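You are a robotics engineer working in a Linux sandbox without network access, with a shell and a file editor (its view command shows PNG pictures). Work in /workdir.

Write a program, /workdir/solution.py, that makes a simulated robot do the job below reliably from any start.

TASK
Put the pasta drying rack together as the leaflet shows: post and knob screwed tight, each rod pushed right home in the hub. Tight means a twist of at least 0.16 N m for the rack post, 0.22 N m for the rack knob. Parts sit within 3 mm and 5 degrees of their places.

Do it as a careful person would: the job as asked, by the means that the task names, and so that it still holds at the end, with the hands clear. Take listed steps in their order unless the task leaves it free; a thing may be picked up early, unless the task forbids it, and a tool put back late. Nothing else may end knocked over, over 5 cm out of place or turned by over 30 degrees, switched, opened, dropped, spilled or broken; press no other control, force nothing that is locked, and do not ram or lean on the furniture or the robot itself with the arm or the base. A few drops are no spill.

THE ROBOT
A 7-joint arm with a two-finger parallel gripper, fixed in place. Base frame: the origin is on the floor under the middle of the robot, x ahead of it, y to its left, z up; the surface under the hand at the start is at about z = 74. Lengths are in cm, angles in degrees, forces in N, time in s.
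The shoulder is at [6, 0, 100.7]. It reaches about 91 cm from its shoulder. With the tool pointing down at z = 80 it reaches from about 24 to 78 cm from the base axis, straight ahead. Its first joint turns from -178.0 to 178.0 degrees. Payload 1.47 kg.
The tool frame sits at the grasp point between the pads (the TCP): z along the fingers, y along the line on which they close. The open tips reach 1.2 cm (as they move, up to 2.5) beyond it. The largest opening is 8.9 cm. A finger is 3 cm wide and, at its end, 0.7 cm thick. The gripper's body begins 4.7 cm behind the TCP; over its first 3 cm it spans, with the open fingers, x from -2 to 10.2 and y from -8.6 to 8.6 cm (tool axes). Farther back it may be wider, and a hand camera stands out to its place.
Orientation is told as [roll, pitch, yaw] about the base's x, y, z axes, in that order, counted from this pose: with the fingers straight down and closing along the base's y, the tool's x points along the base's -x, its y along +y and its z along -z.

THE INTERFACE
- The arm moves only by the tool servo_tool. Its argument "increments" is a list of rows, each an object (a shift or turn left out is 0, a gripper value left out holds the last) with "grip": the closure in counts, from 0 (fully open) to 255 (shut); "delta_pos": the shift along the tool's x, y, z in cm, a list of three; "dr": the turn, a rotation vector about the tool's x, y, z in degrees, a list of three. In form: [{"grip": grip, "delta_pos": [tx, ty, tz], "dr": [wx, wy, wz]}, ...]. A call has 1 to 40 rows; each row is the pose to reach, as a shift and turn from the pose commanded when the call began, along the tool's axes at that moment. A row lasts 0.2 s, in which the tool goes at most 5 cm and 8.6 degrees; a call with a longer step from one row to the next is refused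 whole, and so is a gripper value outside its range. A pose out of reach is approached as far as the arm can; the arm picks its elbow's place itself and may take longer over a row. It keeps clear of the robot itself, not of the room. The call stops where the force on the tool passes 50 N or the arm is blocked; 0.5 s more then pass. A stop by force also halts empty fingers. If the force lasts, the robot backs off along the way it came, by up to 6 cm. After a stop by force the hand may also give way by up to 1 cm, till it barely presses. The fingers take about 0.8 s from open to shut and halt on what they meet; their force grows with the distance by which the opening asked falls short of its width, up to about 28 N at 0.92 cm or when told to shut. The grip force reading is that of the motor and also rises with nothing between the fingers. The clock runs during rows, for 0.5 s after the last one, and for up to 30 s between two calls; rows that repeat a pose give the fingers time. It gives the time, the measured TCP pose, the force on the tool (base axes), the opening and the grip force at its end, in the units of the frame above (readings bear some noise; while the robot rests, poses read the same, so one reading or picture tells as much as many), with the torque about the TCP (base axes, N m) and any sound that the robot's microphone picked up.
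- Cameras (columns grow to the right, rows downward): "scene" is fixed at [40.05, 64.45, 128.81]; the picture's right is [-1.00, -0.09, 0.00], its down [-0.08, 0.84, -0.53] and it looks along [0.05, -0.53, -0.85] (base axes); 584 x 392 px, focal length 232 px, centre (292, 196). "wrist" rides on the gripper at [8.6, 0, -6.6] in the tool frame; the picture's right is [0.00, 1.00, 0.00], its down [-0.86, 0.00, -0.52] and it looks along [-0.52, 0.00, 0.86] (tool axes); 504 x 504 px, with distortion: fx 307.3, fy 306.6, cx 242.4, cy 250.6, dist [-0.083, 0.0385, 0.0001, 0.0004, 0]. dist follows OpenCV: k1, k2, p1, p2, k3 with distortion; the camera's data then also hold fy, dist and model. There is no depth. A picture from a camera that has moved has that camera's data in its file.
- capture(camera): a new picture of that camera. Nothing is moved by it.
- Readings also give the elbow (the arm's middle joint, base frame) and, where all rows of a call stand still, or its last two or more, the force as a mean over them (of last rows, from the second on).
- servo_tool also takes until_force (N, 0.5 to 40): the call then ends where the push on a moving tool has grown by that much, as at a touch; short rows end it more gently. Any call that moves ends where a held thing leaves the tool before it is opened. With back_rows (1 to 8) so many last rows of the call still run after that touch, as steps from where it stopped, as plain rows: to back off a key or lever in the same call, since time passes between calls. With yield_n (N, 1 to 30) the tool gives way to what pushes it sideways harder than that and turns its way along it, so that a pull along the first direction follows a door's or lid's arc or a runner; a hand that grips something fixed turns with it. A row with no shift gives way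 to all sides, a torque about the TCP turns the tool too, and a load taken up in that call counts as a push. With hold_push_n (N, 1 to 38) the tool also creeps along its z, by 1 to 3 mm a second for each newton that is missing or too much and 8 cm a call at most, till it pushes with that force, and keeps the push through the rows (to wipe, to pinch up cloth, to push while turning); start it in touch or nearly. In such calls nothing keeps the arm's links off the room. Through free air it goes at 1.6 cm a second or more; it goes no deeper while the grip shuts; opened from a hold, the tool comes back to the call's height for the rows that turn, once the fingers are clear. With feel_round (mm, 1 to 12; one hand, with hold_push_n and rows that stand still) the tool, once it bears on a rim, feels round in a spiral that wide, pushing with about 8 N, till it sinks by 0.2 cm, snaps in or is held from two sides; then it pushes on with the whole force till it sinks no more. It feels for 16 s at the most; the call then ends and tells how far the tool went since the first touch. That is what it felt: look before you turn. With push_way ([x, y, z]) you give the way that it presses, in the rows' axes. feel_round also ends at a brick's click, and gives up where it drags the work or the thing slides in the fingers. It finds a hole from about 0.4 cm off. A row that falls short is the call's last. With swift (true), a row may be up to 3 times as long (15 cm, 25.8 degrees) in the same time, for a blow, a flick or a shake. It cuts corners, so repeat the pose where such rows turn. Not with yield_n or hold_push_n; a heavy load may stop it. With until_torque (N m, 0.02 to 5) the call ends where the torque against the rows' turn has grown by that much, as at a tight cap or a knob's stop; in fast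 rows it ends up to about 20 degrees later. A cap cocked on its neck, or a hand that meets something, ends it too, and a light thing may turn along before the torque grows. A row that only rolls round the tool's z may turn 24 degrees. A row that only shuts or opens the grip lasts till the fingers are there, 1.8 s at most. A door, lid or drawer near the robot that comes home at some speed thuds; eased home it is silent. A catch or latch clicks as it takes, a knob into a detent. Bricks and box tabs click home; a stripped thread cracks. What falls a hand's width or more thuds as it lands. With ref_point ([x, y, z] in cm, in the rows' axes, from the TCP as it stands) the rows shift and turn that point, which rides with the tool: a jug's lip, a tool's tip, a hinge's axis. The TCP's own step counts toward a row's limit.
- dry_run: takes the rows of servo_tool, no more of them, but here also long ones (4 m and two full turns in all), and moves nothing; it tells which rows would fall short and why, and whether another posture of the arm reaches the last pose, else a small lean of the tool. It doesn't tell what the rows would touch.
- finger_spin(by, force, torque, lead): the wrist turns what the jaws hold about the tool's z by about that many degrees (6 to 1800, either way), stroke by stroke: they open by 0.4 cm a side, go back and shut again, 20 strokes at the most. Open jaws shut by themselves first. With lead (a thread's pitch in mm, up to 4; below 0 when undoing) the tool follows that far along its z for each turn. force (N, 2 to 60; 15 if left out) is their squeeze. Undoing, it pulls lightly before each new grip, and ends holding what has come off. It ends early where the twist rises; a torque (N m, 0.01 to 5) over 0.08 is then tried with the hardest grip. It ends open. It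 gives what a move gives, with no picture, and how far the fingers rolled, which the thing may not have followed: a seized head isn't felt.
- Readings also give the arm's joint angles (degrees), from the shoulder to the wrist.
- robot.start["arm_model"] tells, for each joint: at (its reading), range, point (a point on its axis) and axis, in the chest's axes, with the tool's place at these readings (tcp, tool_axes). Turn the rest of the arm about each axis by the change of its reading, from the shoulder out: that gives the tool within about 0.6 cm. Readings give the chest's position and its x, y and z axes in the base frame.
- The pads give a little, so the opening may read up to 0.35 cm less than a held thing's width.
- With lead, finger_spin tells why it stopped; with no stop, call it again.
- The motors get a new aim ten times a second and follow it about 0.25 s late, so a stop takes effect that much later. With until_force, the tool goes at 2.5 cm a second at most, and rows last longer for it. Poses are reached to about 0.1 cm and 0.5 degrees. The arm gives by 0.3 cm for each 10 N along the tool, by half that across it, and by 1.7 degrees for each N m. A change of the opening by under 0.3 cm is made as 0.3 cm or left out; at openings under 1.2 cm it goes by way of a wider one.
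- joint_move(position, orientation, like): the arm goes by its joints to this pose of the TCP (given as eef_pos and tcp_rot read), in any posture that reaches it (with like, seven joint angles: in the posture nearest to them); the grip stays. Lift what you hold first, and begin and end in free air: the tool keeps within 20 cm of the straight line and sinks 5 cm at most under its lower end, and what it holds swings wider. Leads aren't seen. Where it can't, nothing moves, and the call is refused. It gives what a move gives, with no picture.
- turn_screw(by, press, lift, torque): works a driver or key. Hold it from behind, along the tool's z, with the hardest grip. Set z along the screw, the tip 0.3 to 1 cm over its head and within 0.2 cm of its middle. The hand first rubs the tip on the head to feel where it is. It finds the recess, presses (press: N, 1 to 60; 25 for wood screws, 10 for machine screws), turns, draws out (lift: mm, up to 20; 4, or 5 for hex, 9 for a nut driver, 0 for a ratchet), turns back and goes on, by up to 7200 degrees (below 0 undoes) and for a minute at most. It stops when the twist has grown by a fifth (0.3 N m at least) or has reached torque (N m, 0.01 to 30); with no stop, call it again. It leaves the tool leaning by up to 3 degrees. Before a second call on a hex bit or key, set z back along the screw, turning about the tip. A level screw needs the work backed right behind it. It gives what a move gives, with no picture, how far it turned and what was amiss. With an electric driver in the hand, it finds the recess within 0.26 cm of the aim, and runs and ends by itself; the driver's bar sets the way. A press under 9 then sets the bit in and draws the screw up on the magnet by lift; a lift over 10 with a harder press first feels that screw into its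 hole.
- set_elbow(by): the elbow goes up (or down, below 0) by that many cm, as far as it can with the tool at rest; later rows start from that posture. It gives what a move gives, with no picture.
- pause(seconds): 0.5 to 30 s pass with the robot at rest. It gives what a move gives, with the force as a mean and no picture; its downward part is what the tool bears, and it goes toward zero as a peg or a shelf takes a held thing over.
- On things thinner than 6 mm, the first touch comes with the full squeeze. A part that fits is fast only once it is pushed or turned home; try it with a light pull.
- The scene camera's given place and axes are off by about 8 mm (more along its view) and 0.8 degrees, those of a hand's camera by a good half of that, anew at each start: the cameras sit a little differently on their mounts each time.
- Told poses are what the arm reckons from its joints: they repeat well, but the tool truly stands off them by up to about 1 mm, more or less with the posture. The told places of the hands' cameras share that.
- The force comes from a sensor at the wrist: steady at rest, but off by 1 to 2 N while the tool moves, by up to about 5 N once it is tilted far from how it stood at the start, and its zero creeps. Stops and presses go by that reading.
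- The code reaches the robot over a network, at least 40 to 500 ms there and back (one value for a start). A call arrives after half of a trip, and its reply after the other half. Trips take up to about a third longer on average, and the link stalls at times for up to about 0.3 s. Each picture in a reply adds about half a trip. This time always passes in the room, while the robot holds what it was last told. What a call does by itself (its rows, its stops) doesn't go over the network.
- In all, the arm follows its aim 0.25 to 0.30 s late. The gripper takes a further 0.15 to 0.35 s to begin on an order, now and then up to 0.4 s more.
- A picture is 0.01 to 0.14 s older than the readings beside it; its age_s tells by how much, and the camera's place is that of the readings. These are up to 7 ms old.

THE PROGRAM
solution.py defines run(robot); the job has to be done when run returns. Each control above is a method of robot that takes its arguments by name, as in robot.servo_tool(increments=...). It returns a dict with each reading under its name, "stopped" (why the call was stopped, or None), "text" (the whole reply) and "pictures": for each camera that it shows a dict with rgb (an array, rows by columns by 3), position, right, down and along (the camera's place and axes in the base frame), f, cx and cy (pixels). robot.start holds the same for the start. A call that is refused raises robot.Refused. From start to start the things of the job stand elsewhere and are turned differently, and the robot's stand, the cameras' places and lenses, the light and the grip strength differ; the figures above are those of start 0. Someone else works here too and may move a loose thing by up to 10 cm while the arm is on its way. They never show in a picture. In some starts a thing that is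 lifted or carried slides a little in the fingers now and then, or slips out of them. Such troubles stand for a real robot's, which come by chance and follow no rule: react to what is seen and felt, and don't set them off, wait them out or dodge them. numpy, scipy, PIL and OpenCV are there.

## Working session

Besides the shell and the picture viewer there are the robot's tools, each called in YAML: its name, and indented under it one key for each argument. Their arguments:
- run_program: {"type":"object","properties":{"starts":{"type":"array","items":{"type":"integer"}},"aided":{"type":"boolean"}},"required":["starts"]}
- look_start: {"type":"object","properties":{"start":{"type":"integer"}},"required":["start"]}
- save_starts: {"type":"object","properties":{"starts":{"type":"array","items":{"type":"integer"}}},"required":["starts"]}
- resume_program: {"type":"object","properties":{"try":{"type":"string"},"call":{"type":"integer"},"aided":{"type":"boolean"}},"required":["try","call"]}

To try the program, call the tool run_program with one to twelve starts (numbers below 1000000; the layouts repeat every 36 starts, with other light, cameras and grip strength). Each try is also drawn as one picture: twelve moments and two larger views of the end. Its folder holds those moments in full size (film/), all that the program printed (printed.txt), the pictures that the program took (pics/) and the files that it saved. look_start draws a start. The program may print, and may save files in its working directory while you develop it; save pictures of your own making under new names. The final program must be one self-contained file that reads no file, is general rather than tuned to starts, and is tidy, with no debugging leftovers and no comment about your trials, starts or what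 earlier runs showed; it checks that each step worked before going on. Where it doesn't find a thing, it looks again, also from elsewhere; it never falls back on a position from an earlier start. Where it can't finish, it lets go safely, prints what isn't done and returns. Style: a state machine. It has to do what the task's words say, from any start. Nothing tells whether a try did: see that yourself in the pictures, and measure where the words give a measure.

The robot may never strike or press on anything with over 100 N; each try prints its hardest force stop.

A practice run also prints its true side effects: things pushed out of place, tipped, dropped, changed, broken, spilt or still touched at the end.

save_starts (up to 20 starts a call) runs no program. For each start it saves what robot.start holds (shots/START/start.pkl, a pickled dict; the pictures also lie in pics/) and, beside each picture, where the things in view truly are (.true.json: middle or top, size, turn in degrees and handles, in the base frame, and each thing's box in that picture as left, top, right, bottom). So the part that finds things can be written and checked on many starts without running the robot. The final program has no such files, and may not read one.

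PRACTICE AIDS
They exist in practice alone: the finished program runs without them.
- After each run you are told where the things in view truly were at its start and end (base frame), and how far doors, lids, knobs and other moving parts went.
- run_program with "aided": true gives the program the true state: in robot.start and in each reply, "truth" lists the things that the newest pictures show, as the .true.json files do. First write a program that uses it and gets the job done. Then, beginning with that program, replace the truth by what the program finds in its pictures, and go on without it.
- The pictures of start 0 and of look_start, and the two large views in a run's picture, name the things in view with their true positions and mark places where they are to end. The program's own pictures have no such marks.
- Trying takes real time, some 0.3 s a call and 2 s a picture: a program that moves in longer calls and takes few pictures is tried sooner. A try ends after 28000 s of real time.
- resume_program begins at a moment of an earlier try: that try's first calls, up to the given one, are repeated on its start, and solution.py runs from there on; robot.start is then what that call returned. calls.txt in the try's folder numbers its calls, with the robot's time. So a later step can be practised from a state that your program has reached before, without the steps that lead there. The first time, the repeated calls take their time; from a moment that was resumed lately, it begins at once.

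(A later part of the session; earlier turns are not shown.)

```bash
cd /workdir; cat src/c_see.py src/d_survey.py
```

```text
MOUNT = Pose([8.62, 0, -6.55], axes([-0.517, 0, 0.856], [0, 1, 0]))


def ramp(values, low, high):
    return np.clip((values - low) / (high - low), 0, 1)


class Camera:
    """What holds for all pictures of the hand camera: its error on the mount and colour cast."""

    def __init__(self):
        self.error = Pose()
        self.cast = np.zeros(3, np.float32)


class View:
    """A picture of the hand camera."""

    def __init__(self, camera, picture, tool, gap):
        self.camera, self.lens, self.gap = camera, picture, gap
        self.rgb = np.asarray(picture["rgb"], np.float32)
        facing = axes(picture["along"], picture["right"])
        self.tool = Pose(tool.p, facing @ MOUNT.R.T)
        self.fingers = finger_boxes(self.tool, gap)

    @property
    def pose(self):
        return self.tool @ MOUNT @ self.camera.error

    def project(self, points):
        local = self.pose.local(points)
        depth = np.maximum(local[..., 2], 0.1)
        x, y = np.clip(local[..., 0] / depth, -2, 2), np.clip(local[..., 1] / depth, -2, 2)
        k1, k2, p1, p2 = self.lens["dist"][:4]
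        r = x * x + y * y
        radial = 1 + k1 * r + k2 * r * r
        u = x * radial + 2 * p1 * x * y + p2 * (r + 2 * x * x)
        v = y * radial + 2 * p2 * x * y + p1 * (r + 2 * y * y)
        return np.stack([self.lens["f"] * u + self.lens["cx"],
                         self.lens["fy"] * v + self.lens["cy"]], -1)

    def framed(self, pixels, border=4):
        rows, columns = self.rgb.shape[:2]
        return ((pixels > border) & (pixels < np.array([columns, rows]) - 1 - border)).all(-1)

    def colours(self, pixels):
        return cv2.remap(self.rgb, pixels.astype(np.float32), None, cv2.INTER_LINEAR,
                         borderMode=cv2.BORDER_REPLICATE)

    def tints(self, rgb):
        """Warmth, greenness and lightness of colours, counted from those of the table."""
        r, g, b = np.moveaxis(np.log(rgb + 6) - self.camera.cast, -1, 0)
        return r - (g + b) / 2, g - (r + b) / 2, g

    def hidden(self, points, bodies, margin=0.1):
        """Which points have one of the bodies between them and the camera."""
        eye = self.pose.p
        span, rays = norm(points - eye), unit(points - eye)
        hidden = np.zeros(len(points), bool)
        for body in bodies:
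            along = rays @ (body.middle - eye)
            near = np.flatnonzero(~hidden & (norm(eye + rays * along[:, None] - body.middle)
                                             < body.bound + margin))
            t = along[near, None] + np.linspace(-1, 1, 25) * body.bound
            t = np.clip(t, 0, span[near, None] - 2 * margin - 0.3)
            hidden[near] = (body.distance(eye + rays[near, None] * t[..., None]) < margin).any(1)
        return hidden

    def edges(self, thing, reach, bodies, inner=False):
        """For points of a thing's silhouette: the picture's edge within reach pixels of each.

        With inner, the points are those of outlines that are seen against the thing itself.
        """
        eye = self.pose.p
        points, tangents, normals = thing.outline(eye, max(norm(thing.middle - eye), 10) / 70)
        outside = points + normals * norm(points - eye)[:, None] / 120
        pixels = self.project(points)
        keep = (self.framed(pixels) & ~self.hidden(outside, [*self.fingers, *bodies])
                & (self.hidden(eye + (outside - eye) * 9, [thing], 0) == inner))
        if inner:
            keep &= ~self.hidden(outside, [thing], 0) & (thing.distance(outside) > 0)
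        if keep.sum() < 8:
            return None
        points, tangents, normals, pixels = (a[keep] for a in (points, tangents, normals, pixels))
        along = unit(self.project(points + 0.01 * tangents) - pixels)
        across = along[:, ::-1] * [1, -1]
        gain = ((self.project(points + 0.01 * normals) - pixels) * across).sum(1) / 0.01
        across *= np.sign(gain)[:, None]

        step = max(0.5, reach / 12)
        s = np.arange(-reach - 5 * step, reach + 5.5 * step, step)
        line = pixels[:, None] + s[:, None] * across[:, None]
        rgb = sum(self.colours(line + k * along[:, None]) for k in (-1.5, 0, 1.5)) / 3
        slope = norm(gaussian_filter1d(rgb, 1.5, axis=1, order=1))
        before, at, after = slope[:, 4:-6], slope[:, 5:-5], slope[:, 6:-4]
        strength = at / (at + 4) * (at > 0.8) * (at >= before) * (at > after)
        if thing.shape.wooden:
            wood = ramp(self.tints(rgb)[0], 0.02, 0.25)
            strength *= ramp(wood[:, :-10], 0, 0.3) * (1 + 3 * ramp(wood[:, :-10] - wood[:, 10:], 0, 0.6))
        best = np.argmax(strength * np.exp(-0.5 * (s[5:-5] / reach) ** 2), axis=1)
        before, at, after, strength = (a[np.arange(len(best)), best] for a in (before, at, after, strength))
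        peak = 0.5 * (before - after) / np.minimum(before - 2 * at + after, -1e-6)
        offset = s[5 + best] + step * np.clip(peak, -0.5, 0.5)
        return Edges(points, normals * np.abs(gain)[:, None], across, offset, ramp(strength, 0, 0.5))


@dataclass
class Edges:
    points: np.ndarray
    gain: np.ndarray
    across: np.ndarray
    offset: np.ndarray
    weight: np.ndarray

    def slopes(self, centre, frame):
        """How the offsets change with a shift (cm) and a turn (degrees) about centre."""
        turning = np.radians(np.cross(self.points - centre, self.gain))
        return np.hstack([self.gain @ frame, turning @ frame])


def fit(thing, views, spread, frame=np.eye(3), reach=12.0, bodies=(), calibrate=False):
    """Move a thing till its silhouette lies on the edges in the views.

    spread says how far it may be off (shifts and turns along the axes of frame). With
    calibrate, the camera's error on its mount is found along with it.
    """
    spread = np.r_[spread, np.repeat([0.6, 1.0], 3) * (calibrate or 1e-4), 0.3, [0.7] * 2 * len(views)]
    moved = np.zeros(len(spread))
    for reach in np.maximum(3.0, reach * np.array([1, 1, 0.6, 0.35, 0.2, 0])[(0 if reach > 4 else 4):]):
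        blocks, seen = [], []
        for k, view in enumerate(views):
            edges = view.edges(thing, reach, bodies)
            if edges is not None:
                block = np.zeros((len(edges.offset), len(spread)))
                block[:, :6] = edges.slopes(thing.middle, frame)
                block[:, 6:12] = -edges.slopes(view.pose.p, view.pose.R)
                block[:, 12] = 1
                block[:, 13 + 2 * k:15 + 2 * k] = edges.across
                blocks.append(block)
                seen.append(edges)
        if not seen:
            return Thing(thing.shape, thing.pose)
        J = np.vstack(blocks)
        offset = np.concatenate([edges.offset for edges in seen])
        weight = np.concatenate([edges.weight for edges in seen])
        share = np.concatenate([[min(1, 25 / len(edges.weight))] * len(edges.weight) for edges in seen])
        miss = offset
        for scale in np.geomspace(reach, max(0.5, reach / 8), 6):
            weighted = J.T * weight * share / (1 + (miss / scale) ** 2) / max(1.0, reach / 6) ** 2
            step = np.linalg.solve(weighted @ J + np.diag(spread ** -2), weighted @ offset - moved / spread ** 2)
            miss = offset - J @ step
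        moved[:12] += step[:12]
        pose = thing.pose.turned(rotation(frame @ step[3:6]), thing.middle).shifted(frame @ step[:3])
        borne = (weight > 0.3) & (np.abs(miss) < 1.0)
        ends = np.abs(unit(J[:, :3] @ frame.T) @ pose.z) > 0.5
        support = borne.mean()
        if thing.shape.length > 4 * thing.shape.radius and ends.any():
            support = 0.6 * support + 0.4 * borne[ends].mean()
        thing = Thing(thing.shape, pose, float(support))
        if calibrate:
            views[0].camera.error @= Pose(step[6:9], rotation(step[9:12]))
    return thing


ON_TABLE = [1.0, 1.0, 0.01, 0.01, 0.01, 0.01]
ANYHOW = [1.0, 1.0, 1.0, 8.0, 8.0, 8.0]
GOOD, FAIR = 0.8, 0.55


def track(thing, views, spread, frame=np.eye(3), reach=12.0, bodies=()):
    """Like fit, but where that fails it begins anew from places further off."""
    best = fit(thing, views, spread, frame, reach, bodies)
    shifts = [thing.pose.z * along for along in (1, -1, 2, -2, 3, -3)]
    shifts += [*(frame * np.minimum(spread[:3], 1.0)).T, *(-frame * np.minimum(spread[:3], 1.0)).T]
    for shift in shifts:
        if best.support < GOOD and 0.3 < norm(shift) and norm(shift @ frame / spread[:3]) < 3.5:
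            other = fit(Thing(thing.shape, thing.pose.shifted(shift)), views, spread, frame, reach, bodies)
            best = other if other.support > best.support + 0.05 else best
    return best


def likelihood(thing, views, bodies):
    """How well a fitted thing's silhouette, inner outlines and height agree with the views."""
    inner = [edges for edges in (view.edges(thing, 5, bodies, inner=True) for view in views) if edges]
    borne = np.concatenate([[], *((edges.weight > 0.3) & (np.abs(edges.offset) < 1.5) for edges in inner)])
    return thing.support + 0.5 * (borne - 0.4).sum() / (len(borne) + 30) - ramp(TABLE - thing.lowest(), 0.3, 1.3)


def identify(thing, views, bodies=()):
    """Find how a thing lies, from its rough place: upright, upside down or on its side."""
    first = fit(thing, views, ANYHOW, bodies=bodies)
    if thing.shape in (ROD, POST):
        return first if first.support > GOOD else track(first, views, ANYHOW, bodies=bodies)
    merits = {first: likelihood(first, views, bodies) + 0.02}

    def consider(guess):
        seen = fit(guess, views, [1, 1, 1, 15, 15, 15], bodies=bodies)
        merits[seen] = likelihood(seen, views, bodies)

    for axis in (UP, -UP, *heading(np.arange(0, 360, 45)), *(heading(np.arange(0, 360, 60)) - UP)):
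        if max(merits.values()) < 0.92:
            consider(Thing.around(thing.shape, thing.middle, axis))
    consider(max(merits, key=merits.get).flipped())
    return max(merits, key=merits.get)


def hole_bearing(hub, views, bodies):
    """The bearing (0 to 60) of the holes in an upright hub's rim, and how clearly they show."""
    turns, heights = np.arange(0, 360, 0.5), np.linspace(-0.9, 0.9, 19)
    out = heading(turns)
    rim = hub.pose.p + UP * (HOLE_HEIGHT - SEATS[HUB]) + out * HUB.radius
    r = np.hypot(heights[:, None], np.radians(np.arange(-15, 15.1, 0.5)) * HUB.radius)
    inside, around = ramp(HOLE_RADIUS - r, -0.03, 0.06), (r > HOLE_RADIUS + 0.05) & (r < HOLE_RADIUS + 0.35)
    pattern = around / around.sum() - inside / inside.sum()
    total, weights = 0, 1e-6
    for view in views:
        light = view.tints(view.colours(view.project(rim + UP * heights[:, None, None])))[2]
        dark = sum(correlate1d(row, part, mode="wrap") for row, part in zip(light, pattern))
        facing = (out * unit((view.pose.p - rim) * [1, 1, 0])).sum(1)
        seen = view.framed(view.project(rim), 20) & ~view.hidden(rim + out * 0.3, [*view.fingers, *bodies], 0.6)
        weight = gaussian_filter1d(ramp(facing, 0.55, 0.95) * seen, 6, mode="wrap").reshape(6, -1)
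        total, weights = total + (dark.reshape(6, -1) * weight).sum(0), weights + weight.sum(0)
    score = total / weights
    peak = np.argmax(score)
    near = np.arange(-14, 15)
    share = np.maximum(0, score[(peak + near) % len(score)] - 0.4 * score[peak]) + 1e-9
    return (peak + near @ share / share.sum()) * 0.5, float(score[peak])


def rectangle(x0, x1, half_width):
    return np.array([[x0, -half_width], [x1, -half_width], [x1, half_width], [x0, half_width]])


def circle(radius):
    return heading(np.arange(0, 360, 10))[:, :2] * radius


class Overview:
    """The tints of the table as seen from straight above, put together from several views."""
    STEP = 0.3
    CORNER = np.array([8.0, -66.0])

    def __init__(self, views, level, bodies=()):
        cells = np.stack(np.mgrid[:325, :490], -1) * self.STEP + self.CORNER
        self.points = np.dstack([cells, np.full(cells.shape[:2], level)])
        coarse = self.points[2::5, 2::5]
        total, weights = 0, 0
        for view in views:
            pixels = view.project(self.points)
            hidden = view.hidden(coarse.reshape(-1, 3), [*view.fingers, *bodies], 0.8)
            hidden = np.kron(hidden.reshape(coarse.shape[:2]), np.ones((5, 5), bool))
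            weight = (view.framed(pixels) & ~hidden) * unit(view.pose.p - self.points)[..., 2] ** 24
            total = total + np.stack(view.tints(view.colours(pixels))) * weight
            weights = weights + weight
        self.seen = weights > 0
        self.warm, self.green, self.light = (self.blurred(t / np.maximum(weights, 1e-30), 0.25) for t in total)

    def blurred(self, image, size):
        return cv2.GaussianBlur(image.astype(np.float32), (0, 0), size / self.STEP)

    def room(self, mask):
        """For each cell of a mask, how far away its border is."""
        return cv2.distanceTransform(np.pad(mask, 1).astype(np.uint8), cv2.DIST_L2, 3)[1:-1, 1:-1] * self.STEP

    def table_tints(self):
        """The commonest tints, which are those of the bare table."""
        tints = np.stack([self.warm, self.green, self.light], -1)[self.seen][::7]
        common = np.median(tints, axis=0)
        for limit in (0.1, 0.05, 0.03):
            common = np.median(tints[norm(tints[:, :2] - common[:2]) < limit], axis=0)
        return common

    def bare(self):
        """Where the table's top is seen with nothing on it."""
        plain = (self.blurred(self.warm - self.green, 0.4) < 0.06) & (np.abs(self.blurred(self.green, 0.6)) < 0.035)
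        plain = self.room(self.seen & plain & (self.light > -0.9)) > 1.0
        _, labels, stats, _ = cv2.connectedComponentsWithStats(plain.astype(np.uint8))
        return labels == 1 + np.argmax(np.r_[stats[1:, cv2.CC_STAT_AREA], 0])

    def table(self):
        inside = np.zeros(self.seen.shape, np.uint8)
        cells = cv2.findNonZero(self.bare().astype(np.uint8))
        if cells is not None:
            cv2.fillConvexPoly(inside, cv2.convexHull(cells), 1)
        return inside > 0

    def rims(self, image, contrast, where):
        """A map whose sum over a shape tells how much of its rim lies on a drop in the image."""
        slope = np.stack(np.gradient(self.blurred(image, 0.2)))
        slope *= (where & (self.room(self.seen) > 1)) / np.maximum(np.hypot(*slope), contrast * self.STEP)
        return -(np.gradient(slope[0], axis=0) + np.gradient(slope[1], axis=1)).astype(np.float32)

    def matches(self, rims, outline, angles=(0,)):
        """For each cell: how much of an outline is borne out there at best, and at which angle."""
        size = int(norm(outline).max() / self.STEP) + 2
        length = norm(outline - np.roll(outline, 1, axis=0)).sum() / self.STEP
        scores, turns = np.zeros_like(rims), np.zeros_like(rims)
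        for angle in angles:
            corners = (outline @ rotation(UP * angle)[:2, :2].T / self.STEP + size)[:, ::-1]
            shape = np.zeros((2 * size + 1, 2 * size + 1), np.uint8)
            cv2.fillPoly(shape, [np.round(corners * 16).astype(np.int32)], 1, shift=4)
            score = cv2.filter2D(rims, -1, shape.astype(np.float32) / length, borderType=cv2.BORDER_CONSTANT)
            turns[score > scores] = angle
            scores = np.maximum(scores, score)
        return scores, turns

    def best(self, matches, least, taken=()):
        """The pose of the best match that lies in none of the things taken, if it is good enough."""
        scores, turns = matches
        cells = np.argwhere(scores > least)
        for thing in taken:
            cells = cells[thing.distance(self.points[tuple(cells.T)] * [1, 1, 0] + UP * thing.middle[2]) > 0.45]
        if not len(cells):
            return None
        cell = tuple(cells[np.argmax(scores[tuple(cells.T)])])
        return Pose(self.points[cell], rotation(UP * turns[cell]))

    def cell(self, point):
        index = np.round((point[:2] - self.CORNER) / self.STEP).astype(int)
        return tuple(np.clip(index, 0, np.array(self.seen.shape) - 1))

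    def paleness(self):
        return np.minimum(self.warm, 0.1) - 1.5 * self.green + 0.3 * self.light


POST_OUTLINE = np.array([[-11.8, -1.5], [6.2, -1.5], [6.2, -0.7], [10.5, -0.7],
                         [10.5, 0.7], [6.2, 0.7], [6.2, 1.5], [-11.8, 1.5]])
SEATS = {POST: 3.57, HUB: 21.57, KNOB: 25.97}
HOLE_HEIGHT, HOLE_RADIUS, HOLE_END, DROOP = 22.87, 0.6, 1.4, 2.1


class Scene:
    """What is known of the things on the table."""

    def __init__(self, shoulder):
        self.robot = Thing(SHOULDER, Pose(shoulder - UP * 32))
        self.foot = self.leaflet = self.overview = None
        self.stands, self.loose = [], []
        self.stack = []
        self.hole_bearing = 0.0
        self.filled = set()

    def home(self, shape, hole=0):
        """A part in its place on the rack."""
        base = self.foot.pose.p
        if shape is not ROD:
            return Thing(shape, Pose(base + UP * SEATS[shape]))
        out = heading(self.hole_bearing + 60 * hole)
        return Thing(ROD, Pose(base + UP * HOLE_HEIGHT + out * HOLE_END, axes(out, UP)))

    def hanging(self, hole):
        """A rod in its hole, drooping as the play lets it."""
        pose = self.home(ROD, hole).pose
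        return Thing(ROD, pose.turned(rotation(-DROOP * pose.y), pose([0, 0, 1.4])))

    def rack(self):
        return [self.home(shape) for shape in self.stack] + [self.hanging(hole) for hole in self.filled]

    def bodies(self, but=None):
        bodies = [self.robot, self.leaflet, self.foot, *self.stands, *self.loose, *self.rack()]
        return [body for body in bodies if body is not None and body is not but]

    def tall(self):
        return [body for body in (self.leaflet, *self.rack()) if body is not None]

    def read_surroundings(self, views):
        """Find the table, the leaflet, the boards and the foot."""
        warm, green, light = Overview(views, TABLE).table_tints()
        views[0].camera.cast += light + np.array([warm - green, 0, -warm - 2 * green]) * 2 / 3
        low = self.overview = Overview(views, TABLE + 0.6, self.rack())
        table = low.table()
        self.top, low.table_room = low.room(~table) < 0.7, low.room(table)

        rims = low.rims(low.paleness(), 0.05, self.top)
        found = low.best(low.matches(rims, rectangle(0, 8, Leaflet.WIDTH / 2), range(-50, 51, 2)), 0.42)
        if found:
            self.leaflet = Leaflet(found.shifted(-0.6 * UP))

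        rims = low.rims(low.green + 0.2 * low.light, 0.03, self.top)
        self.stands = []
        board = low.best(low.matches(rims, rectangle(-10, 10, 11.5), range(0, 180, 2)), 0.55)
        if board:
            self.stands += [Box(board, (-10, -11.5, -1), (10, 11.5, 0.3))]
            self.stands += [Box(board, (x - 0.5, -11, 0), (x + 0.5, 11, 2.0)) for x in (-5.5, 5.5)]
        board = low.best(low.matches(rims, rectangle(-14, 14, 6.5), range(0, 180, 2)), 0.55, self.stands[:1])
        if board:
            green = low.blurred(low.green, 1.0)
            end = max(board([[10, 0, 0.3], [-10, 0, 0.3]]), key=lambda point: green[low.cell(point)])
            cup = fit(Thing(CUP, Pose(end)), views, [0.4, 0.4, 0.01, 0.01, 0.01, 0.01], reach=5)
            self.stands += [Box(board, (-14.1, -6.6, -1), (14.1, 6.6, 0.3)), cup]

        high = Overview(views, TABLE + 3.4, [self.leaflet] if self.leaflet else [])
        found = high.best(high.matches(high.rims(high.paleness(), 0.05, self.top), circle(FOOT.radius)), 0.6)
        if found:
            self.foot = fit(Thing(FOOT, Pose(found.p - 3.4 * UP)), views, ON_TABLE, bodies=self.rack())
        return found is not None

    def read_parts(self, views):
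        """Find the parts that aren't on the rack yet."""
        over = Overview(views, TABLE + 2.4, self.tall())
        light = over.rims(ramp(over.warm, 0.03, 0.25), 0.3, self.top)
        dark = over.rims(ramp(over.warm, 0.15, 0.35) * ramp(-over.green, -0.05, 0), 0.4, self.top)
        self.loose = []
        for shape, rims, outline, angles in ((HUB, dark, circle(HUB.radius), [0]),
                                             (POST, light, POST_OUTLINE, range(0, 360, 4)),
                                             (ROD, light, rectangle(-8.5, 8.5, 0.5), range(0, 180, 3)),
                                             (KNOB, light, circle(KNOB.radius), [0])):
            missing = 6 - len(self.filled) if shape is ROD else int(shape not in self.stack)
            matches = over.matches(rims, outline, angles if missing else [])
            for _ in range(missing):
                found = over.best(matches, 0.3 if shape is HUB else 0.56, self.loose)
                if found:
                    guess = Thing.around(shape, found.p, found.x if len(angles) > 1 else UP)
                    self.loose.append(identify(guess, views, self.tall()))
```

```bash
cd /workdir; cat src/e_arm.py src/f_plan.py src/z_debug.py; cat tmp/build.sh tmp/ed.py tmp/lib.py tmp/sm.py
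```

```text
class Setback(Exception):
    """A step didn't work; the message tells what was seen or felt."""


class NoWay(Setback):
    """The arm can't get to a pose."""


WIDE_OPEN = 8.9


class Arm:
    """The robot's controls, in terms of poses; load is the thing held, in the tool's frame."""

    def __init__(self, robot):
        self.robot, self.kinematics, self.camera = robot, Kinematics(robot.start), Camera()
        self.load, self.width = None, 0.0
        self.read(robot.start)

    def read(self, reply):
        turn = Rotation.from_euler("xyz", reply["tcp_rot"], degrees=True).as_matrix()
        self.pose = Pose(reply["eef_pos"], turn @ TOOL_DOWN)
        self.q = np.array(reply["joint angles"], float)
        self.gap = float(reply["finger_gap"])
        if self.load and self.gap < self.width - max(0.3, 0.3 * self.width):
            name, self.load = self.load.shape.name, None
            raise Setback(f"the {name} has left the fingers")
        return reply

    def call(self, control, **arguments):
        try:
            return self.read(getattr(self.robot, control)(**arguments))
        except self.robot.Refused as refusal:
            raise Setback(f"{control} was refused: {refusal}") from None

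    def look(self):
        picture = self.robot.capture(camera="wrist")["pictures"]["wrist"]
        return View(self.camera, picture, self.pose, self.gap)

    def held(self):
        return self.load.carried(self.pose)

    def follow(self, poses, **options):
        """Run through poses; tells whether the tool was stopped on the way."""
        for first in range(0, len(poses), 40):
            here = self.pose
            rows = [{"delta_pos": here.local(pose.p).tolist(), "dr": rotation_vector(here.R.T @ pose.R).tolist()}
                    for pose in poses[first:first + 40]]
            if self.call("servo_tool", increments=rows, **options)["stopped"]:
                return True
        return False

    def glide(self, pose, step=2.0):
        """Go straight to a pose through free air."""
        if self.follow(self.pose.steps_to(pose, step, 6.0)):
            raise Setback("the hand was stopped on its way")

    def feel(self, pose, force, step=0.1):
        """Go straight toward a pose till the push has grown by force; tells whether it has."""
        return self.follow(self.pose.steps_to(pose, step, 2.0), until_force=force)

    def roll(self, angle):
        """Turn the hand about the line of its fingers."""
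        turns = np.linspace(0, angle, 2 + int(abs(angle) / 20))[1:]
        if self.follow([self.pose @ Pose(R=rotation(UP * turn)) for turn in turns]):
            raise Setback("the hand was stopped as it turned")

    def open(self, gap):
        self.load = None
        counts = int(np.clip(round((8.92 - gap) / 0.0351), 0, 255))
        self.call("servo_tool", increments=[{"grip": counts}])

    def shut(self):
        self.call("servo_tool", increments=[{"grip": 255}])

    def carried(self):
        balls = hand_balls(self.gap)
        return np.vstack([balls, self.load.balls()]) if self.load else balls

    def detours(self, q):
        """Postures that hold the tool higher than q does, with the length of the way to each."""
        pose = self.kinematics.pose(q)
        out = (pose.p - self.kinematics.shoulder) * [1, 1, 0]
        inward = unit(out) * np.clip(45 - norm(out), -15, 8)
        shifts = [UP * lift + aside for lift in (5, 12, 22, 34) for aside in (0, inward, -8 * pose.z)]
        postures, strain = self.kinematics.inverse([pose.shifted(shift) for shift in shifts], [q] * len(shifts))
        lifted = [(norm(shift), other) for shift, other, cost in zip(shifts, postures, strain)
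                  if np.isfinite(cost) and np.abs(other - q).max() < 90]
        raised = [(5 + 1.5 * turn, q - turn * np.eye(7)[1]) for turn in (6, 14, 25, 40) if q[1] - turn > -35]
        return [(0, q), *lifted, *raised]

    def route(self, goal, bodies, margin):
        """The next posture on the shortest route to the goal that is clear of the bodies, if any."""
        kinematics, carried, ends = self.kinematics, self.carried(), np.array([self.q, goal])
        room_at_ends = clearance(*kinematics.balls(ends, carried), bodies)
        off_mast = min(11.0, kinematics.mast_room(ends).min() - 0.5)

        def clear(a, b):
            path = np.linspace(a, b, 2 + int(np.abs(b - a).max() / 2))
            leeway = room_at_ends - 0.3 + margin / 30 * norm(path[:, None] - ends)
            room = clearance(*kinematics.balls(path, carried), bodies)
            return kinematics.mast_room(path).min() > off_mast and (room > np.minimum(leeway.min(1), margin)).all()

        if clear(self.q, goal):
            return goal
        firsts = [(length, q) for length, q in self.detours(self.q) if clear(self.q, q)]
        lasts = [(length, q) for length, q in self.detours(goal) if clear(q, goal)]
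        pairs = sorted(product(firsts, lasts), key=lambda pair: pair[0][0] + pair[1][0])
        return next((a if length else b for (length, a), (_, b) in pairs if clear(a, b)), None)

    def waypoint(self, goal, bodies):
        """A posture on the way to the goal that the tool gets to along a fairly straight line."""
        routes = (self.route(goal, bodies, margin) for margin in (3.0, 1.2))
        q = next((q for q in routes if q is not None), None)
        if q is None:
            raise NoWay("no clear way is found for the arm")
        while True:
            path = self.kinematics.forward(np.linspace(self.q, q, 9))[0]
            bulge = norm(path - np.linspace(path[0], path[-1], 9)).max()
            if bulge < 14 and path[:, 2].min() > min(path[0, 2], path[-1, 2]) - 3:
                return q
            q = (self.q + q) / 2

    def swing_to(self, pose, q):
        """Go to a pose along the way that a steady turn of the joints to posture q gives."""
        if q[5] > 5:
            angles = Rotation.from_matrix(pose.R @ TOOL_DOWN).as_euler("xyz", degrees=True)
            try:
                reply = self.robot.joint_move(position=pose.p.tolist(), orientation=angles.tolist(), like=q.tolist())
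                return self.read(reply)["stopped"]
            except self.robot.Refused:
                pass
        n = 2 + int(np.abs(q - self.q).sum() / 12)
        corners = [self.pose, *map(self.kinematics.pose, np.linspace(self.q, q, n)[1:-1]), pose]
        return self.follow([step for a, b in zip(corners, corners[1:]) for step in a.steps_to(b, 3.5, 7.0)])

    def travel(self, pose, posture, bodies):
        """Go to a pose in free air, round the bodies."""
        for _ in range(12):
            q = self.waypoint(posture, bodies)
            if self.swing_to(pose if q is posture else self.kinematics.pose(q), q):
                raise Setback("the arm was stopped on its way")
            shift, turn = self.pose.gap_to(pose)
            if shift < 0.6 and turn < 2:
                return
        raise NoWay("the arm doesn't get where it should")


HOVER = 7.0


def tool_axes(yaw, tilt):
    """The tool pointing down with its camera toward yaw, then tilted toward that side."""
    return rotation(UP * yaw) @ rotation([0, -tilt, 0]) @ np.diag([1.0, -1.0, -1.0])


def looking_at(target, distance, yaw, tilt):
    R = tool_axes(yaw, tilt)
    return Pose(target - R @ MOUNT(unit([0, -0.12, 1]) * distance), R)


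@dataclass
class Grip:
    """A way to hold a thing: the tool's pose in the thing's frame, up to a turn about its axis."""
    pose: Pose
    width: float
    opening: float
    cost: float
    hover: float = HOVER

    def tools(self, thing):
        """The tool's poses for this grip, all round a thing."""
        frame = Pose(thing.pose.p, axes(thing.pose.z, UP + [1e-3, 0, 0]))
        turns = range(0, 360, 15) if abs(thing.pose.z[2]) > 0.7 else (0, 5, -5, 10, -10, 15, -15, 22, -22, 30, -30)
        return [frame @ self.pose.turned(rotation(UP * (turn + 180 * (self.pose.z[0] > 1e-6))), np.zeros(3))
                for turn in turns]


def grip_at(height, radius, lean, depth, aside=0.0, slack=1.6, cost=0.0, hover=HOVER):
    """lean is the angle from the thing's axis to the hand, above 0 with the camera toward its
    underside; the finger tips reach depth beyond the point of the axis at height."""
    R = rotation([0, lean, 0]) @ np.diag([1.0, -1.0, -1.0])
    p = UP * height + R @ [aside, 0, depth - tip_depth(2 * radius)]
    return Grip(Pose(p, R), 2 * radius, min(2 * radius + slack, WIDE_OPEN), cost, hover)


# Where the fingers may take each part: (low, high, radius, heights in the order of preference).
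BANDS = {POST: [(0.2, 17.8, 1.5, (9.5, 11, 8, 12.5, 14, 6.5, 5, 15.5, 3))],
         HUB: [(2.6, 4.3, 1.92, (3.7,)), (0.2, 2.4, 4.2, (1.3,))],
         KNOB: [(1.95, 3.05, 1.7, (2.5,))],
         ROD: [(0.2, 16.8, 0.5, (8.5, 7.5, 9.5, 6.5, 10.5))]}
# The leans, with their costs, at which a part is put on the rack.
MOUNTING_LEANS = {POST: {55: 0, 45: 0.3, 65: 0.3},
                  HUB: {0: 0, 25: 1, -25: 1, 45: 2, 55: 2.5, 65: 3},
                  KNOB: {0: 0, 25: 0.5, -25: 0.5, 45: 0.7, 55: 0.8, 65: 1},
                  ROD: {-90: 0, -100: 0.3, -80: 0.3, -115: 0.8, -65: 0.8, -125: 1.5, 65: 3}}
ANY_LEAN = {side * lean: 0 for lean in (0, 25, 45, 65, 90, 115, 135, 155, 180) for side in (1, -1)}


def grips(shape, leans):
    """The grips that hold a shape well enough, the best first."""
    thing, found = Thing(shape, Pose()), []
    for low, high, radius, heights in BANDS[shape]:
        line = np.linspace(low, high, int((high - low) * 20))[:, None] * UP
        fingers = hand_balls(2 * radius + 0.3)
        asides = (0,) if high - low > 5 else (0, -0.7, 0.7)
        for (rank, height), lean, depth, aside in product(enumerate(heights), leans, (1.15, 0.85, 0.55, 0.3), asides):
            grip = grip_at(height, radius, lean, depth, aside)
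            x, _, z = grip.pose.local(line).T
            back = tip_depth(grip.width) - z
            hold = ((np.abs(x) < 1.35) & (back > 0.2) & (back < 3)).sum() / 20
            if hold >= 0.6 and (thing.distance(grip.pose(fingers[:, :3])) - fingers[:, 3]).min() > 0.1:
                cost = (leans[lean] + 0.15 * rank + 0.8 * (1.15 - depth) + 0.3 * abs(aside)
                        + max(0, min(2.0, high - low) - hold) + 2 * (radius > 4))
                found += [grip_at(height, radius, lean, depth, aside, slack, cost + extra)
                          for slack, extra in ((1.6, 0), (0.8, 0.5))]
    return sorted(found, key=lambda grip: grip.cost)


def lift_from_table(thing):
    return UP * 5


@dataclass
class Stop:
    """Where the tool takes or leaves a thing, and the pose and posture from which it gets there."""
    cost: float
    thing: Thing = None
    tool: Pose = None
    hover: Pose = None
    posture: np.ndarray = None


class Planner:
    """Chooses grips and viewpoints; unrest makes it try others than those that seem best."""

    def __init__(self, kinematics, scene):
        self.kinematics, self.scene = kinematics, scene
        self.unrest, self.dice = 0.0, np.random.default_rng(0)

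    def whim(self, count=None):
        return self.unrest * self.dice.random(count)

    def stop(self, grip, things, bodies, way=None, limit=np.inf, lift=lift_from_table, room_needed=0.12):
        """The best stop for a grip on one of the things, given as (thing, cost).

        way(thing) is the shift by which the thing comes in; without it the open hand comes in
        along its fingers and lifts the thing.
        """
        options = [(thing, tool, cost) for thing, cost in things for tool in grip.tools(thing)
                   if tool.z[2] < -0.3 and norm(tool.p - 24.7 * tool.z - self.kinematics.shoulder) < 73]
        if not options:
            return Stop(np.inf)
        p, R = np.array([tool.p for _, tool, _ in options]), np.array([tool.R for _, tool, _ in options])
        back = -grip.hover * R[:, :, 2]
        aside = np.array([(way or lift)(thing) for thing, _, _ in options])
        wide, narrow = hand_balls(grip.opening), hand_balls(grip.width)
        room = np.full(len(options), np.inf)
        for balls, shift in ((narrow, 0), (wide, 0), (wide, 0.3 * back), (wide, back), (narrow, 0.4 * aside), (narrow, aside)):
            some = room > room_needed
            if some.any():
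                points = (p + shift)[some, None] + balls[:, :3] @ R[some].transpose(0, 2, 1)
                room[some] = np.minimum(room[some], clearance(points, balls[:, 3], bodies))
        costs = (np.array([cost for _, _, cost in options]) + 2.0 * np.maximum(0, 0.5 - room)
                 + 2.0 * np.abs(R[:, 2, 1]) + 0.5 * (1 + R[:, 2, 2]) + self.whim(len(options)))
        chosen = [k for k in np.argsort(costs) if room[k] > room_needed and costs[k] < limit][:60]
        if not chosen:
            return Stop(np.inf)
        tools = [options[k][1] for k in chosen]
        q, strain = self.kinematics.postures(tools)
        ends = [[tool.shifted(shift[k]) for tool, k in zip(tools, chosen)] for shift in (back, aside)]
        solved = [self.kinematics.inverse(poses, q) for poses in ends]
        for other, other_strain in solved:
            strain = np.maximum(strain, np.where(np.abs(other - q).max(1) < 50, other_strain, np.inf))
        points, radii = self.kinematics.balls(q, wide[:0])
        total = costs[chosen] + np.where(clearance(points, radii, bodies) > 1, strain, np.inf)
        k, end = np.argmin(total), int(way is not None)
        return Stop(total[k], options[chosen[k]][0], tools[k], ends[end][k], solved[end][0][k])

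    def move(self, thing, leans, places, way):
        """The best (grip, pick, place) that takes a loose thing to one of the places, if any."""
        bodies = self.scene.bodies(but=thing)
        either = [(thing, 0)] + [(thing.flipped(), 0)] * (thing.shape is ROD)
        best, limit = None, 20.0
        for grip in grips(thing.shape, leans):
            if grip.cost > limit - 1.0:
                break
            grip.cost += self.whim()
            pick = self.stop(grip, either, bodies, None, limit - grip.cost)
            if grip.cost + pick.cost < limit:
                place = self.stop(grip, places, bodies, way, limit - grip.cost - pick.cost)
                if grip.cost + pick.cost + place.cost < limit:
                    best, limit = (grip, pick, place), grip.cost + pick.cost + place.cost
        return best

    def rests(self, thing, upright):
        """Places on the bare table for a thing, as (thing, cost)."""
        over, bodies = self.scene.overview, self.scene.bodies(but=thing)
        spots = (over.points * [1, 1, 0] + UP * (TABLE + 1))[::8, ::8][over.room(over.bare())[::8, ::8] > 4]
        reach = norm((spots - self.kinematics.shoulder)[:, :2])
        room = np.min([body.distance(spots) for body in bodies], axis=0)
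        merit = np.minimum(room, 14) - 0.5 * np.maximum(0, np.abs(reach - 48) - 8) - 0.04 * norm(spots - thing.middle)
        places = []
        for _ in range(min(3, len(spots))):
            spot = spots[np.argmax(merit)]
            inward = bearing(self.kinematics.shoulder - spot)
            for turn in [0] if upright else range(-120, 121, 30):
                place = Thing.around(thing.shape, spot, UP if upright else heading(inward + turn)).resting(TABLE)
                balls = place.balls()
                if (all(over.table_room[over.cell(ball)] > 3 for ball in balls)
                        and clearance(balls[:, :3] + UP * 2, balls[:, 3], bodies) > 1.5):
                    places.append((place, (turn / 90) ** 2 + 0.1 * (14 - merit.max())))
            merit = np.where(norm(spots - spot) > 12, merit, -99)
        return places

    def vantages(self, target, distance, slant, count, bodies):
        """Tool poses, with postures, that show a point from sides as different as can be."""
        outward = bearing(target - self.kinematics.shoulder)
        poses = [looking_at(target, distance, outward + yaw, tilt)
                 for yaw in range(-140, 141, 20) for tilt in (-20, -5, 10, 25, 45, 60)]
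        q, strain = self.kinematics.postures(poses)
        room = clearance(*self.kinematics.balls(q, hand_balls(WIDE_OPEN)), bodies)
        eyes = np.array([pose(MOUNT.p) for pose in poses])
        rays = unit(eyes - target)
        sight = target + rays[:, None] * np.linspace(5, distance, 20)[:, None]
        blocked = clearance(sight, 0, [body for body in bodies if body.distance(target) > 0.5]) < 1.5
        cost = strain + 3 * blocked + ((np.degrees(np.arccos(rays[:, 2])) - slant) / 15) ** 2
        cost = np.where(room > 3, cost + self.whim(len(poses)), np.inf)
        sides = np.hstack([rays, 0.3 * np.array([pose.x for pose in poses])])
        chosen = []
        for _ in range(count):
            crowd = sum(4 * np.exp(-(norm(sides - sides[k]) / 0.6) ** 2) for k in chosen)
            if np.isfinite(cost.min()):
                chosen.append(int(np.argmin(cost + crowd)))
                cost[chosen[-1]] = np.inf
        return [(poses[k], q[k]) for k in sorted(chosen)]


# ---- practice wrapper
import pickle as _pk, time as _tm, traceback as _tb
np.set_printoptions(precision=2, suppress=True, linewidth=200)
_D = dict(n=0, calls=0, truth=None, fits=[], t=0, depth=0, state='')
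_NAME = {'post': 'rack post', 'hub': 'rack hub', 'knob': 'rack knob', 'rod': 'drying rod', 'foot': 'marble foot'}
class _Robot:
    def __init__(s, r): s._r = r; s.start = r.start; s.Refused = r.Refused
    def __getattr__(s, k):
        def f(**a):
            try: o = getattr(s._r, k)(**a)
            except s.Refused as e: print('    REFUSED', k, np.round(a.get('like', 0)), str(e)[:80]); raise
            _D['calls'] += 1
            if k == 'joint_move': print('      jm', np.round(o['joint angles']).astype(int), np.round(o['eef_pos']))
            if 'time_s' in o: _D['t'] = o['time_s']
            if k == 'capture': _D['truth'] = o.get('truth')
            elif k == 'finger_spin': print('    spin', a['torque'], o['stopped'], o.get('fingers rolled'), o.get('strokes'), 'gap', o['finger_gap'], o['eef_pos'], np.round(o['joint angles']).astype(int), [l for l in o['text'].split('\n') if ':' not in l or 'sound' in l][:3])
            else:
                odd = [l for l in o['text'].split('\n') if not l.startswith(('time_s', 'eef_pos', 'tcp_rot', 'contact_force', 'wrist_torque', 'finger_', 'joint', 'elbow', 'chest', 'truth', 'mean force')) and l.strip()]
                if odd: print('    #%d' % _D['calls'], o['eef_pos'], 'F', o['contact_force'], 'gap', o['finger_gap'], str(odd).replace('the force on the tool changed by as much as was asked', 'touch').split('; the commanded')[0][:200], [l for l in odd if 'sound' in l or 'heard' in l] or '')
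                if k == 'joint_move' and np.abs(np.array(o['joint angles']) - a['like']).max() > 25: print('    posture', np.round(a['like']), '->', o['joint angles'])
            return o
        return f
_look = Arm.look
def look(s):
    v = _look(s); _D['n'] += 1; v.n = _D['n']; v.truth = _D['truth']
    _pk.dump(dict(pic={k: x for k, x in v.lens.items() if k != 'rgb'}, png=cv2.imencode('.png', v.lens['rgb'])[1], p=s.pose.p, R=s.pose.R, q=s.q, gap=s.gap, truth=v.truth, state=_D['state'],
                  error=(s.camera.error.p, s.camera.error.R), cast=s.camera.cast.copy()), open('v%03d.pkl' % v.n, 'wb'))
    return v
Arm.look = look
def _say(tag, t, views):
    c = [x for v in views for x in v.truth or [] if x['name'] == _NAME.get(t.shape.name)]
    e = ''
    if c:
        c = min(c, key=lambda x: norm(t.middle - x['centre'])); e = 'err %s tilt %d' % (t.middle - c['centre'], c['tilt']) + (' yaw %d' % c['yaw'] if t.shape in (HUB, ROD) else '')
    print('    %s %s v%d s%.2f %s tilt %.1f az %.1f %s' % (tag, t.shape.name, views[-1].n, t.support, t.middle, angle_between(t.pose.z, UP), bearing(t.pose.z), e))
def _pack(b):
    if isinstance(b, Thing): return (b.shape.name, b.pose.p, b.pose.R)
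    if isinstance(b, Leaflet): return ('leaflet', b.pose.p, b.pose.R)
def _wrap(name):
    f = globals()[name]
    def g(thing, views, *a, **k):
        _D['depth'] += 1
        try: t = f(thing, views, *a, **k)
        finally: _D['depth'] -= 1
        if not _D['depth'] and views:
            if thing.shape is not CUP: _say(name, t, views)
            _D['fits'].append((name, _D['state'], [v.n for v in views], _pack(thing), _pack(t), t.support))
        return t
    globals()[name] = g
for _n in ('fit', 'track', 'identify'): _wrap(_n)
_hb = hole_bearing
def hole_bearing(hub, views, bodies):
    r = _hb(hub, views, bodies); print('    holes', r, [x['yaw'] % 60 for x in views[0].truth or [] if x['name'] == 'rack hub']); return r
_sw = Arm.swing_to
def swing_to(s, pose, q):
    r = _sw(s, pose, q)
    if not q[5] > 5: print('      sv', q.round().astype(int), '->', s.q.round().astype(int), s.pose.p.round(), 'gap %.1f %.1f' % s.pose.gap_to(pose))
    return r
Arm.swing_to = swing_to
_tr = Arm.travel
def travel(s, pose, q, bodies):
    try: return _tr(s, pose, q, bodies)
    except NoWay as e:
        print('    NOWAY', e, s.q.round().astype(int), np.round(q).astype(int))
        _pk.dump(dict(q0=s.q, q=q, carried=s.carried(), bodies=[_pack(b) or ('box', b.pose.p, b.pose.R, b.half) for b in bodies]), open('noway%d.pkl' % _D['calls'], 'wb')); raise
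Arm.travel = travel
_push = Job.push_in
def push_in(s, place):
    r = _push(s, place); print('    pushed %s short %.2f' % (place.shape.name, r)); return r
Job.push_in = push_in
_cl = Job.check_load
def check_load(s, view):
    a = s.arm.load; _cl(s, view); b = s.arm.load
    print('      load moved', b.pose.p - a.pose.p, '%.1f deg' % angle_between(a.pose.z, b.pose.z))
Job.check_load = check_load
_step = Job.step
def step(s, state):
    _D['state'] = state.name
    print('%s call %d t=%.0f cpu=%.0f' % (state.name, _D['calls'], _D['t'], _tm.process_time()))
    r = _step(s, state)
    if state is State.CALIBRATE: print('    camera', s.arm.camera.error.p, rotation_vector(s.arm.camera.error.R))
    if r is State.PICK:
        g, a, b = s.plan
        print('    plan', 'mount' if s.mounting else 'aside', 'grip', g.pose.p, 'lean %.0f' % np.degrees(np.arctan2(-g.pose.z[0], -g.pose.z[2])), 'open %.1f cost %.1f %.1f %.1f' % (g.opening, g.cost, a.cost, b.cost), a.posture.round().astype(int), b.posture.round().astype(int))
    if _STOP(s, state, r): return State.END
    return r
Job.step = step
_STOP = lambda job, state, nxt: False
def run(robot):
    job = Job(_Robot(robot))
    try: job.run()
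    except Exception: print(_tb.format_exc())
    _pk.dump(_D['fits'], open('fits.pkl', 'wb'))
    print(' ' * 3000 + '\nEND setbacks %d stack %d rods %d t=%.0f cpu=%.0f' % (job.setbacks, len(job.scene.stack), len(job.scene.filled), _D['t'], _tm.process_time()))
#!/bin/bash
# build.sh [extra files]: practice build
cd /workdir && cat src/[a-h]_*.py src/z_debug.py "$@" > solution.py && python3 -c "import ast;ast.parse(open('solution.py').read())" && wc -l solution.py
def sub(f,a,b):
    f='/workdir/src/'+f; s=open(f).read(); assert s.count(a)==1,(f,a,s.count(a)); open(f,'w').write(s.replace(a,b))
def between(f,a,b,new):
    """replace from marker a up to (not including) marker b (None = end of file)"""
    f='/workdir/src/'+f; s=open(f).read(); assert s.count(a)==1,(f,a,s.count(a)); i=s.index(a); j=s.index(b,i+1) if b else len(s); open(f,'w').write(s[:i]+new+s[j:])
import pickle,glob,sys,os,time
_src=''.join(open(f).read() for f in sorted(glob.glob('/workdir/src/[a-h]_*.py')))
exec(compile(_src,'SRC','exec'))
open('/workdir/tmp/_src.py','w').write(_src)
np.set_printoptions(precision=2,suppress=True,linewidth=200)
def load(f,cam,own=False):
    D=pickle.load(open(f,'rb'))
    if 'png' in D: D['pic']['rgb']=cv2.imdecode(D['png'],1)
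    if own: cam.error=Pose(*D['error']); cam.cast=D['cast']
    v=View(cam,D['pic'],Pose(D['p'],D['R']),D.get('gap',8.9)); v.truth=D.get('truth'); v.name=f; v.state=D.get('state'); v.q=D.get('q'); v.D=D; return v
def tile(ims,cols,out='/workdir/tmp/a.png'):
    ims=[np.clip(i,0,255).astype(np.uint8) for i in ims]; ims=[i if i.ndim==3 else cv2.cvtColor(i,cv2.COLOR_GRAY2BGR) for i in ims]
    h=max(i.shape[0] for i in ims); w=max(i.shape[1] for i in ims)
    ims=[cv2.copyMakeBorder(i,0,h-i.shape[0]+2,0,w-i.shape[1]+2,0) for i in ims]
    while len(ims)%cols: ims.append(ims[0]*0)
    cv2.imwrite(out,np.vstack([np.hstack(ims[i:i+cols]) for i in range(0,len(ims),cols)]))
def true(v,name):
    return [x for x in v.truth or [] if name in x['name']]
# sm.py run [-v]: compact summary of logs
import sys,glob,re
run=sys.argv[1]; 
for d in sorted(glob.glob(f'/workdir/runs/{run}_start*'),key=lambda d:int(d.split('start')[1])):
    L=open(d+'/printed.txt').read().split('\n'); out=[]; st=''
    for i,l in enumerate(L):
        m=re.match(r'([A-Z_]+) call (\d+)',l)
        if m: st=m.group(1)[:6]+m.group(2)
        if re.match(r'[A-Z_]+: ',l): out.append(f'  [{st}] '+l.split(': ',1)[1][:110])
        elif l.startswith(('Traceback','Not done')) or 'Error' in l: out.append('  '+l[:150])
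        elif 'REFUSED' in l or 'NOWAY' in l or l.startswith('    posture'): out.append(f'  [{st}]'+l[3:120])
        elif 'plan aside' in l or st.startswith(('PUSH_H','DRAW')) and m: out.append(f'  [{st}] '+l.strip()[:75])
        elif 'pushed' in l and float(l.split()[-1])>.25: out.append(f'  [{st}] '+l.strip())
        elif 'load moved' in l:
            v=[float(x) for x in re.findall(r'-?\d+\.\d*',l)]
            if max(map(abs,v[:3]))>.4 or v[3]>3: out.append(f'  [{st}] '+l.strip())
        elif l.startswith('    spin') and 'None' not in l and 'rose to the torque' not in l: out.append(f'  [{st}] '+l.strip()[:170])
        elif '-s' in sys.argv and re.search(r' s0\.[0-6]\d ',l) and ' s0.00' not in l: out.append(f'  [{st}] '+l.strip()[:110])
    o2=[]
    for l in out:
        if o2 and o2[-1][0].split(']')[-1][:14]==l.split(']')[-1][:14] and 'pushed' in l: o2[-1][1]+=1
        else: o2.append([l,1])
    print(d.split('/')[-1],[l for l in L if l.startswith('END')],'DONE' if any('is put together' in l for l in L) else '')
    for l,n in o2: print(l+(f' x{n}' if n>1 else ''))
```

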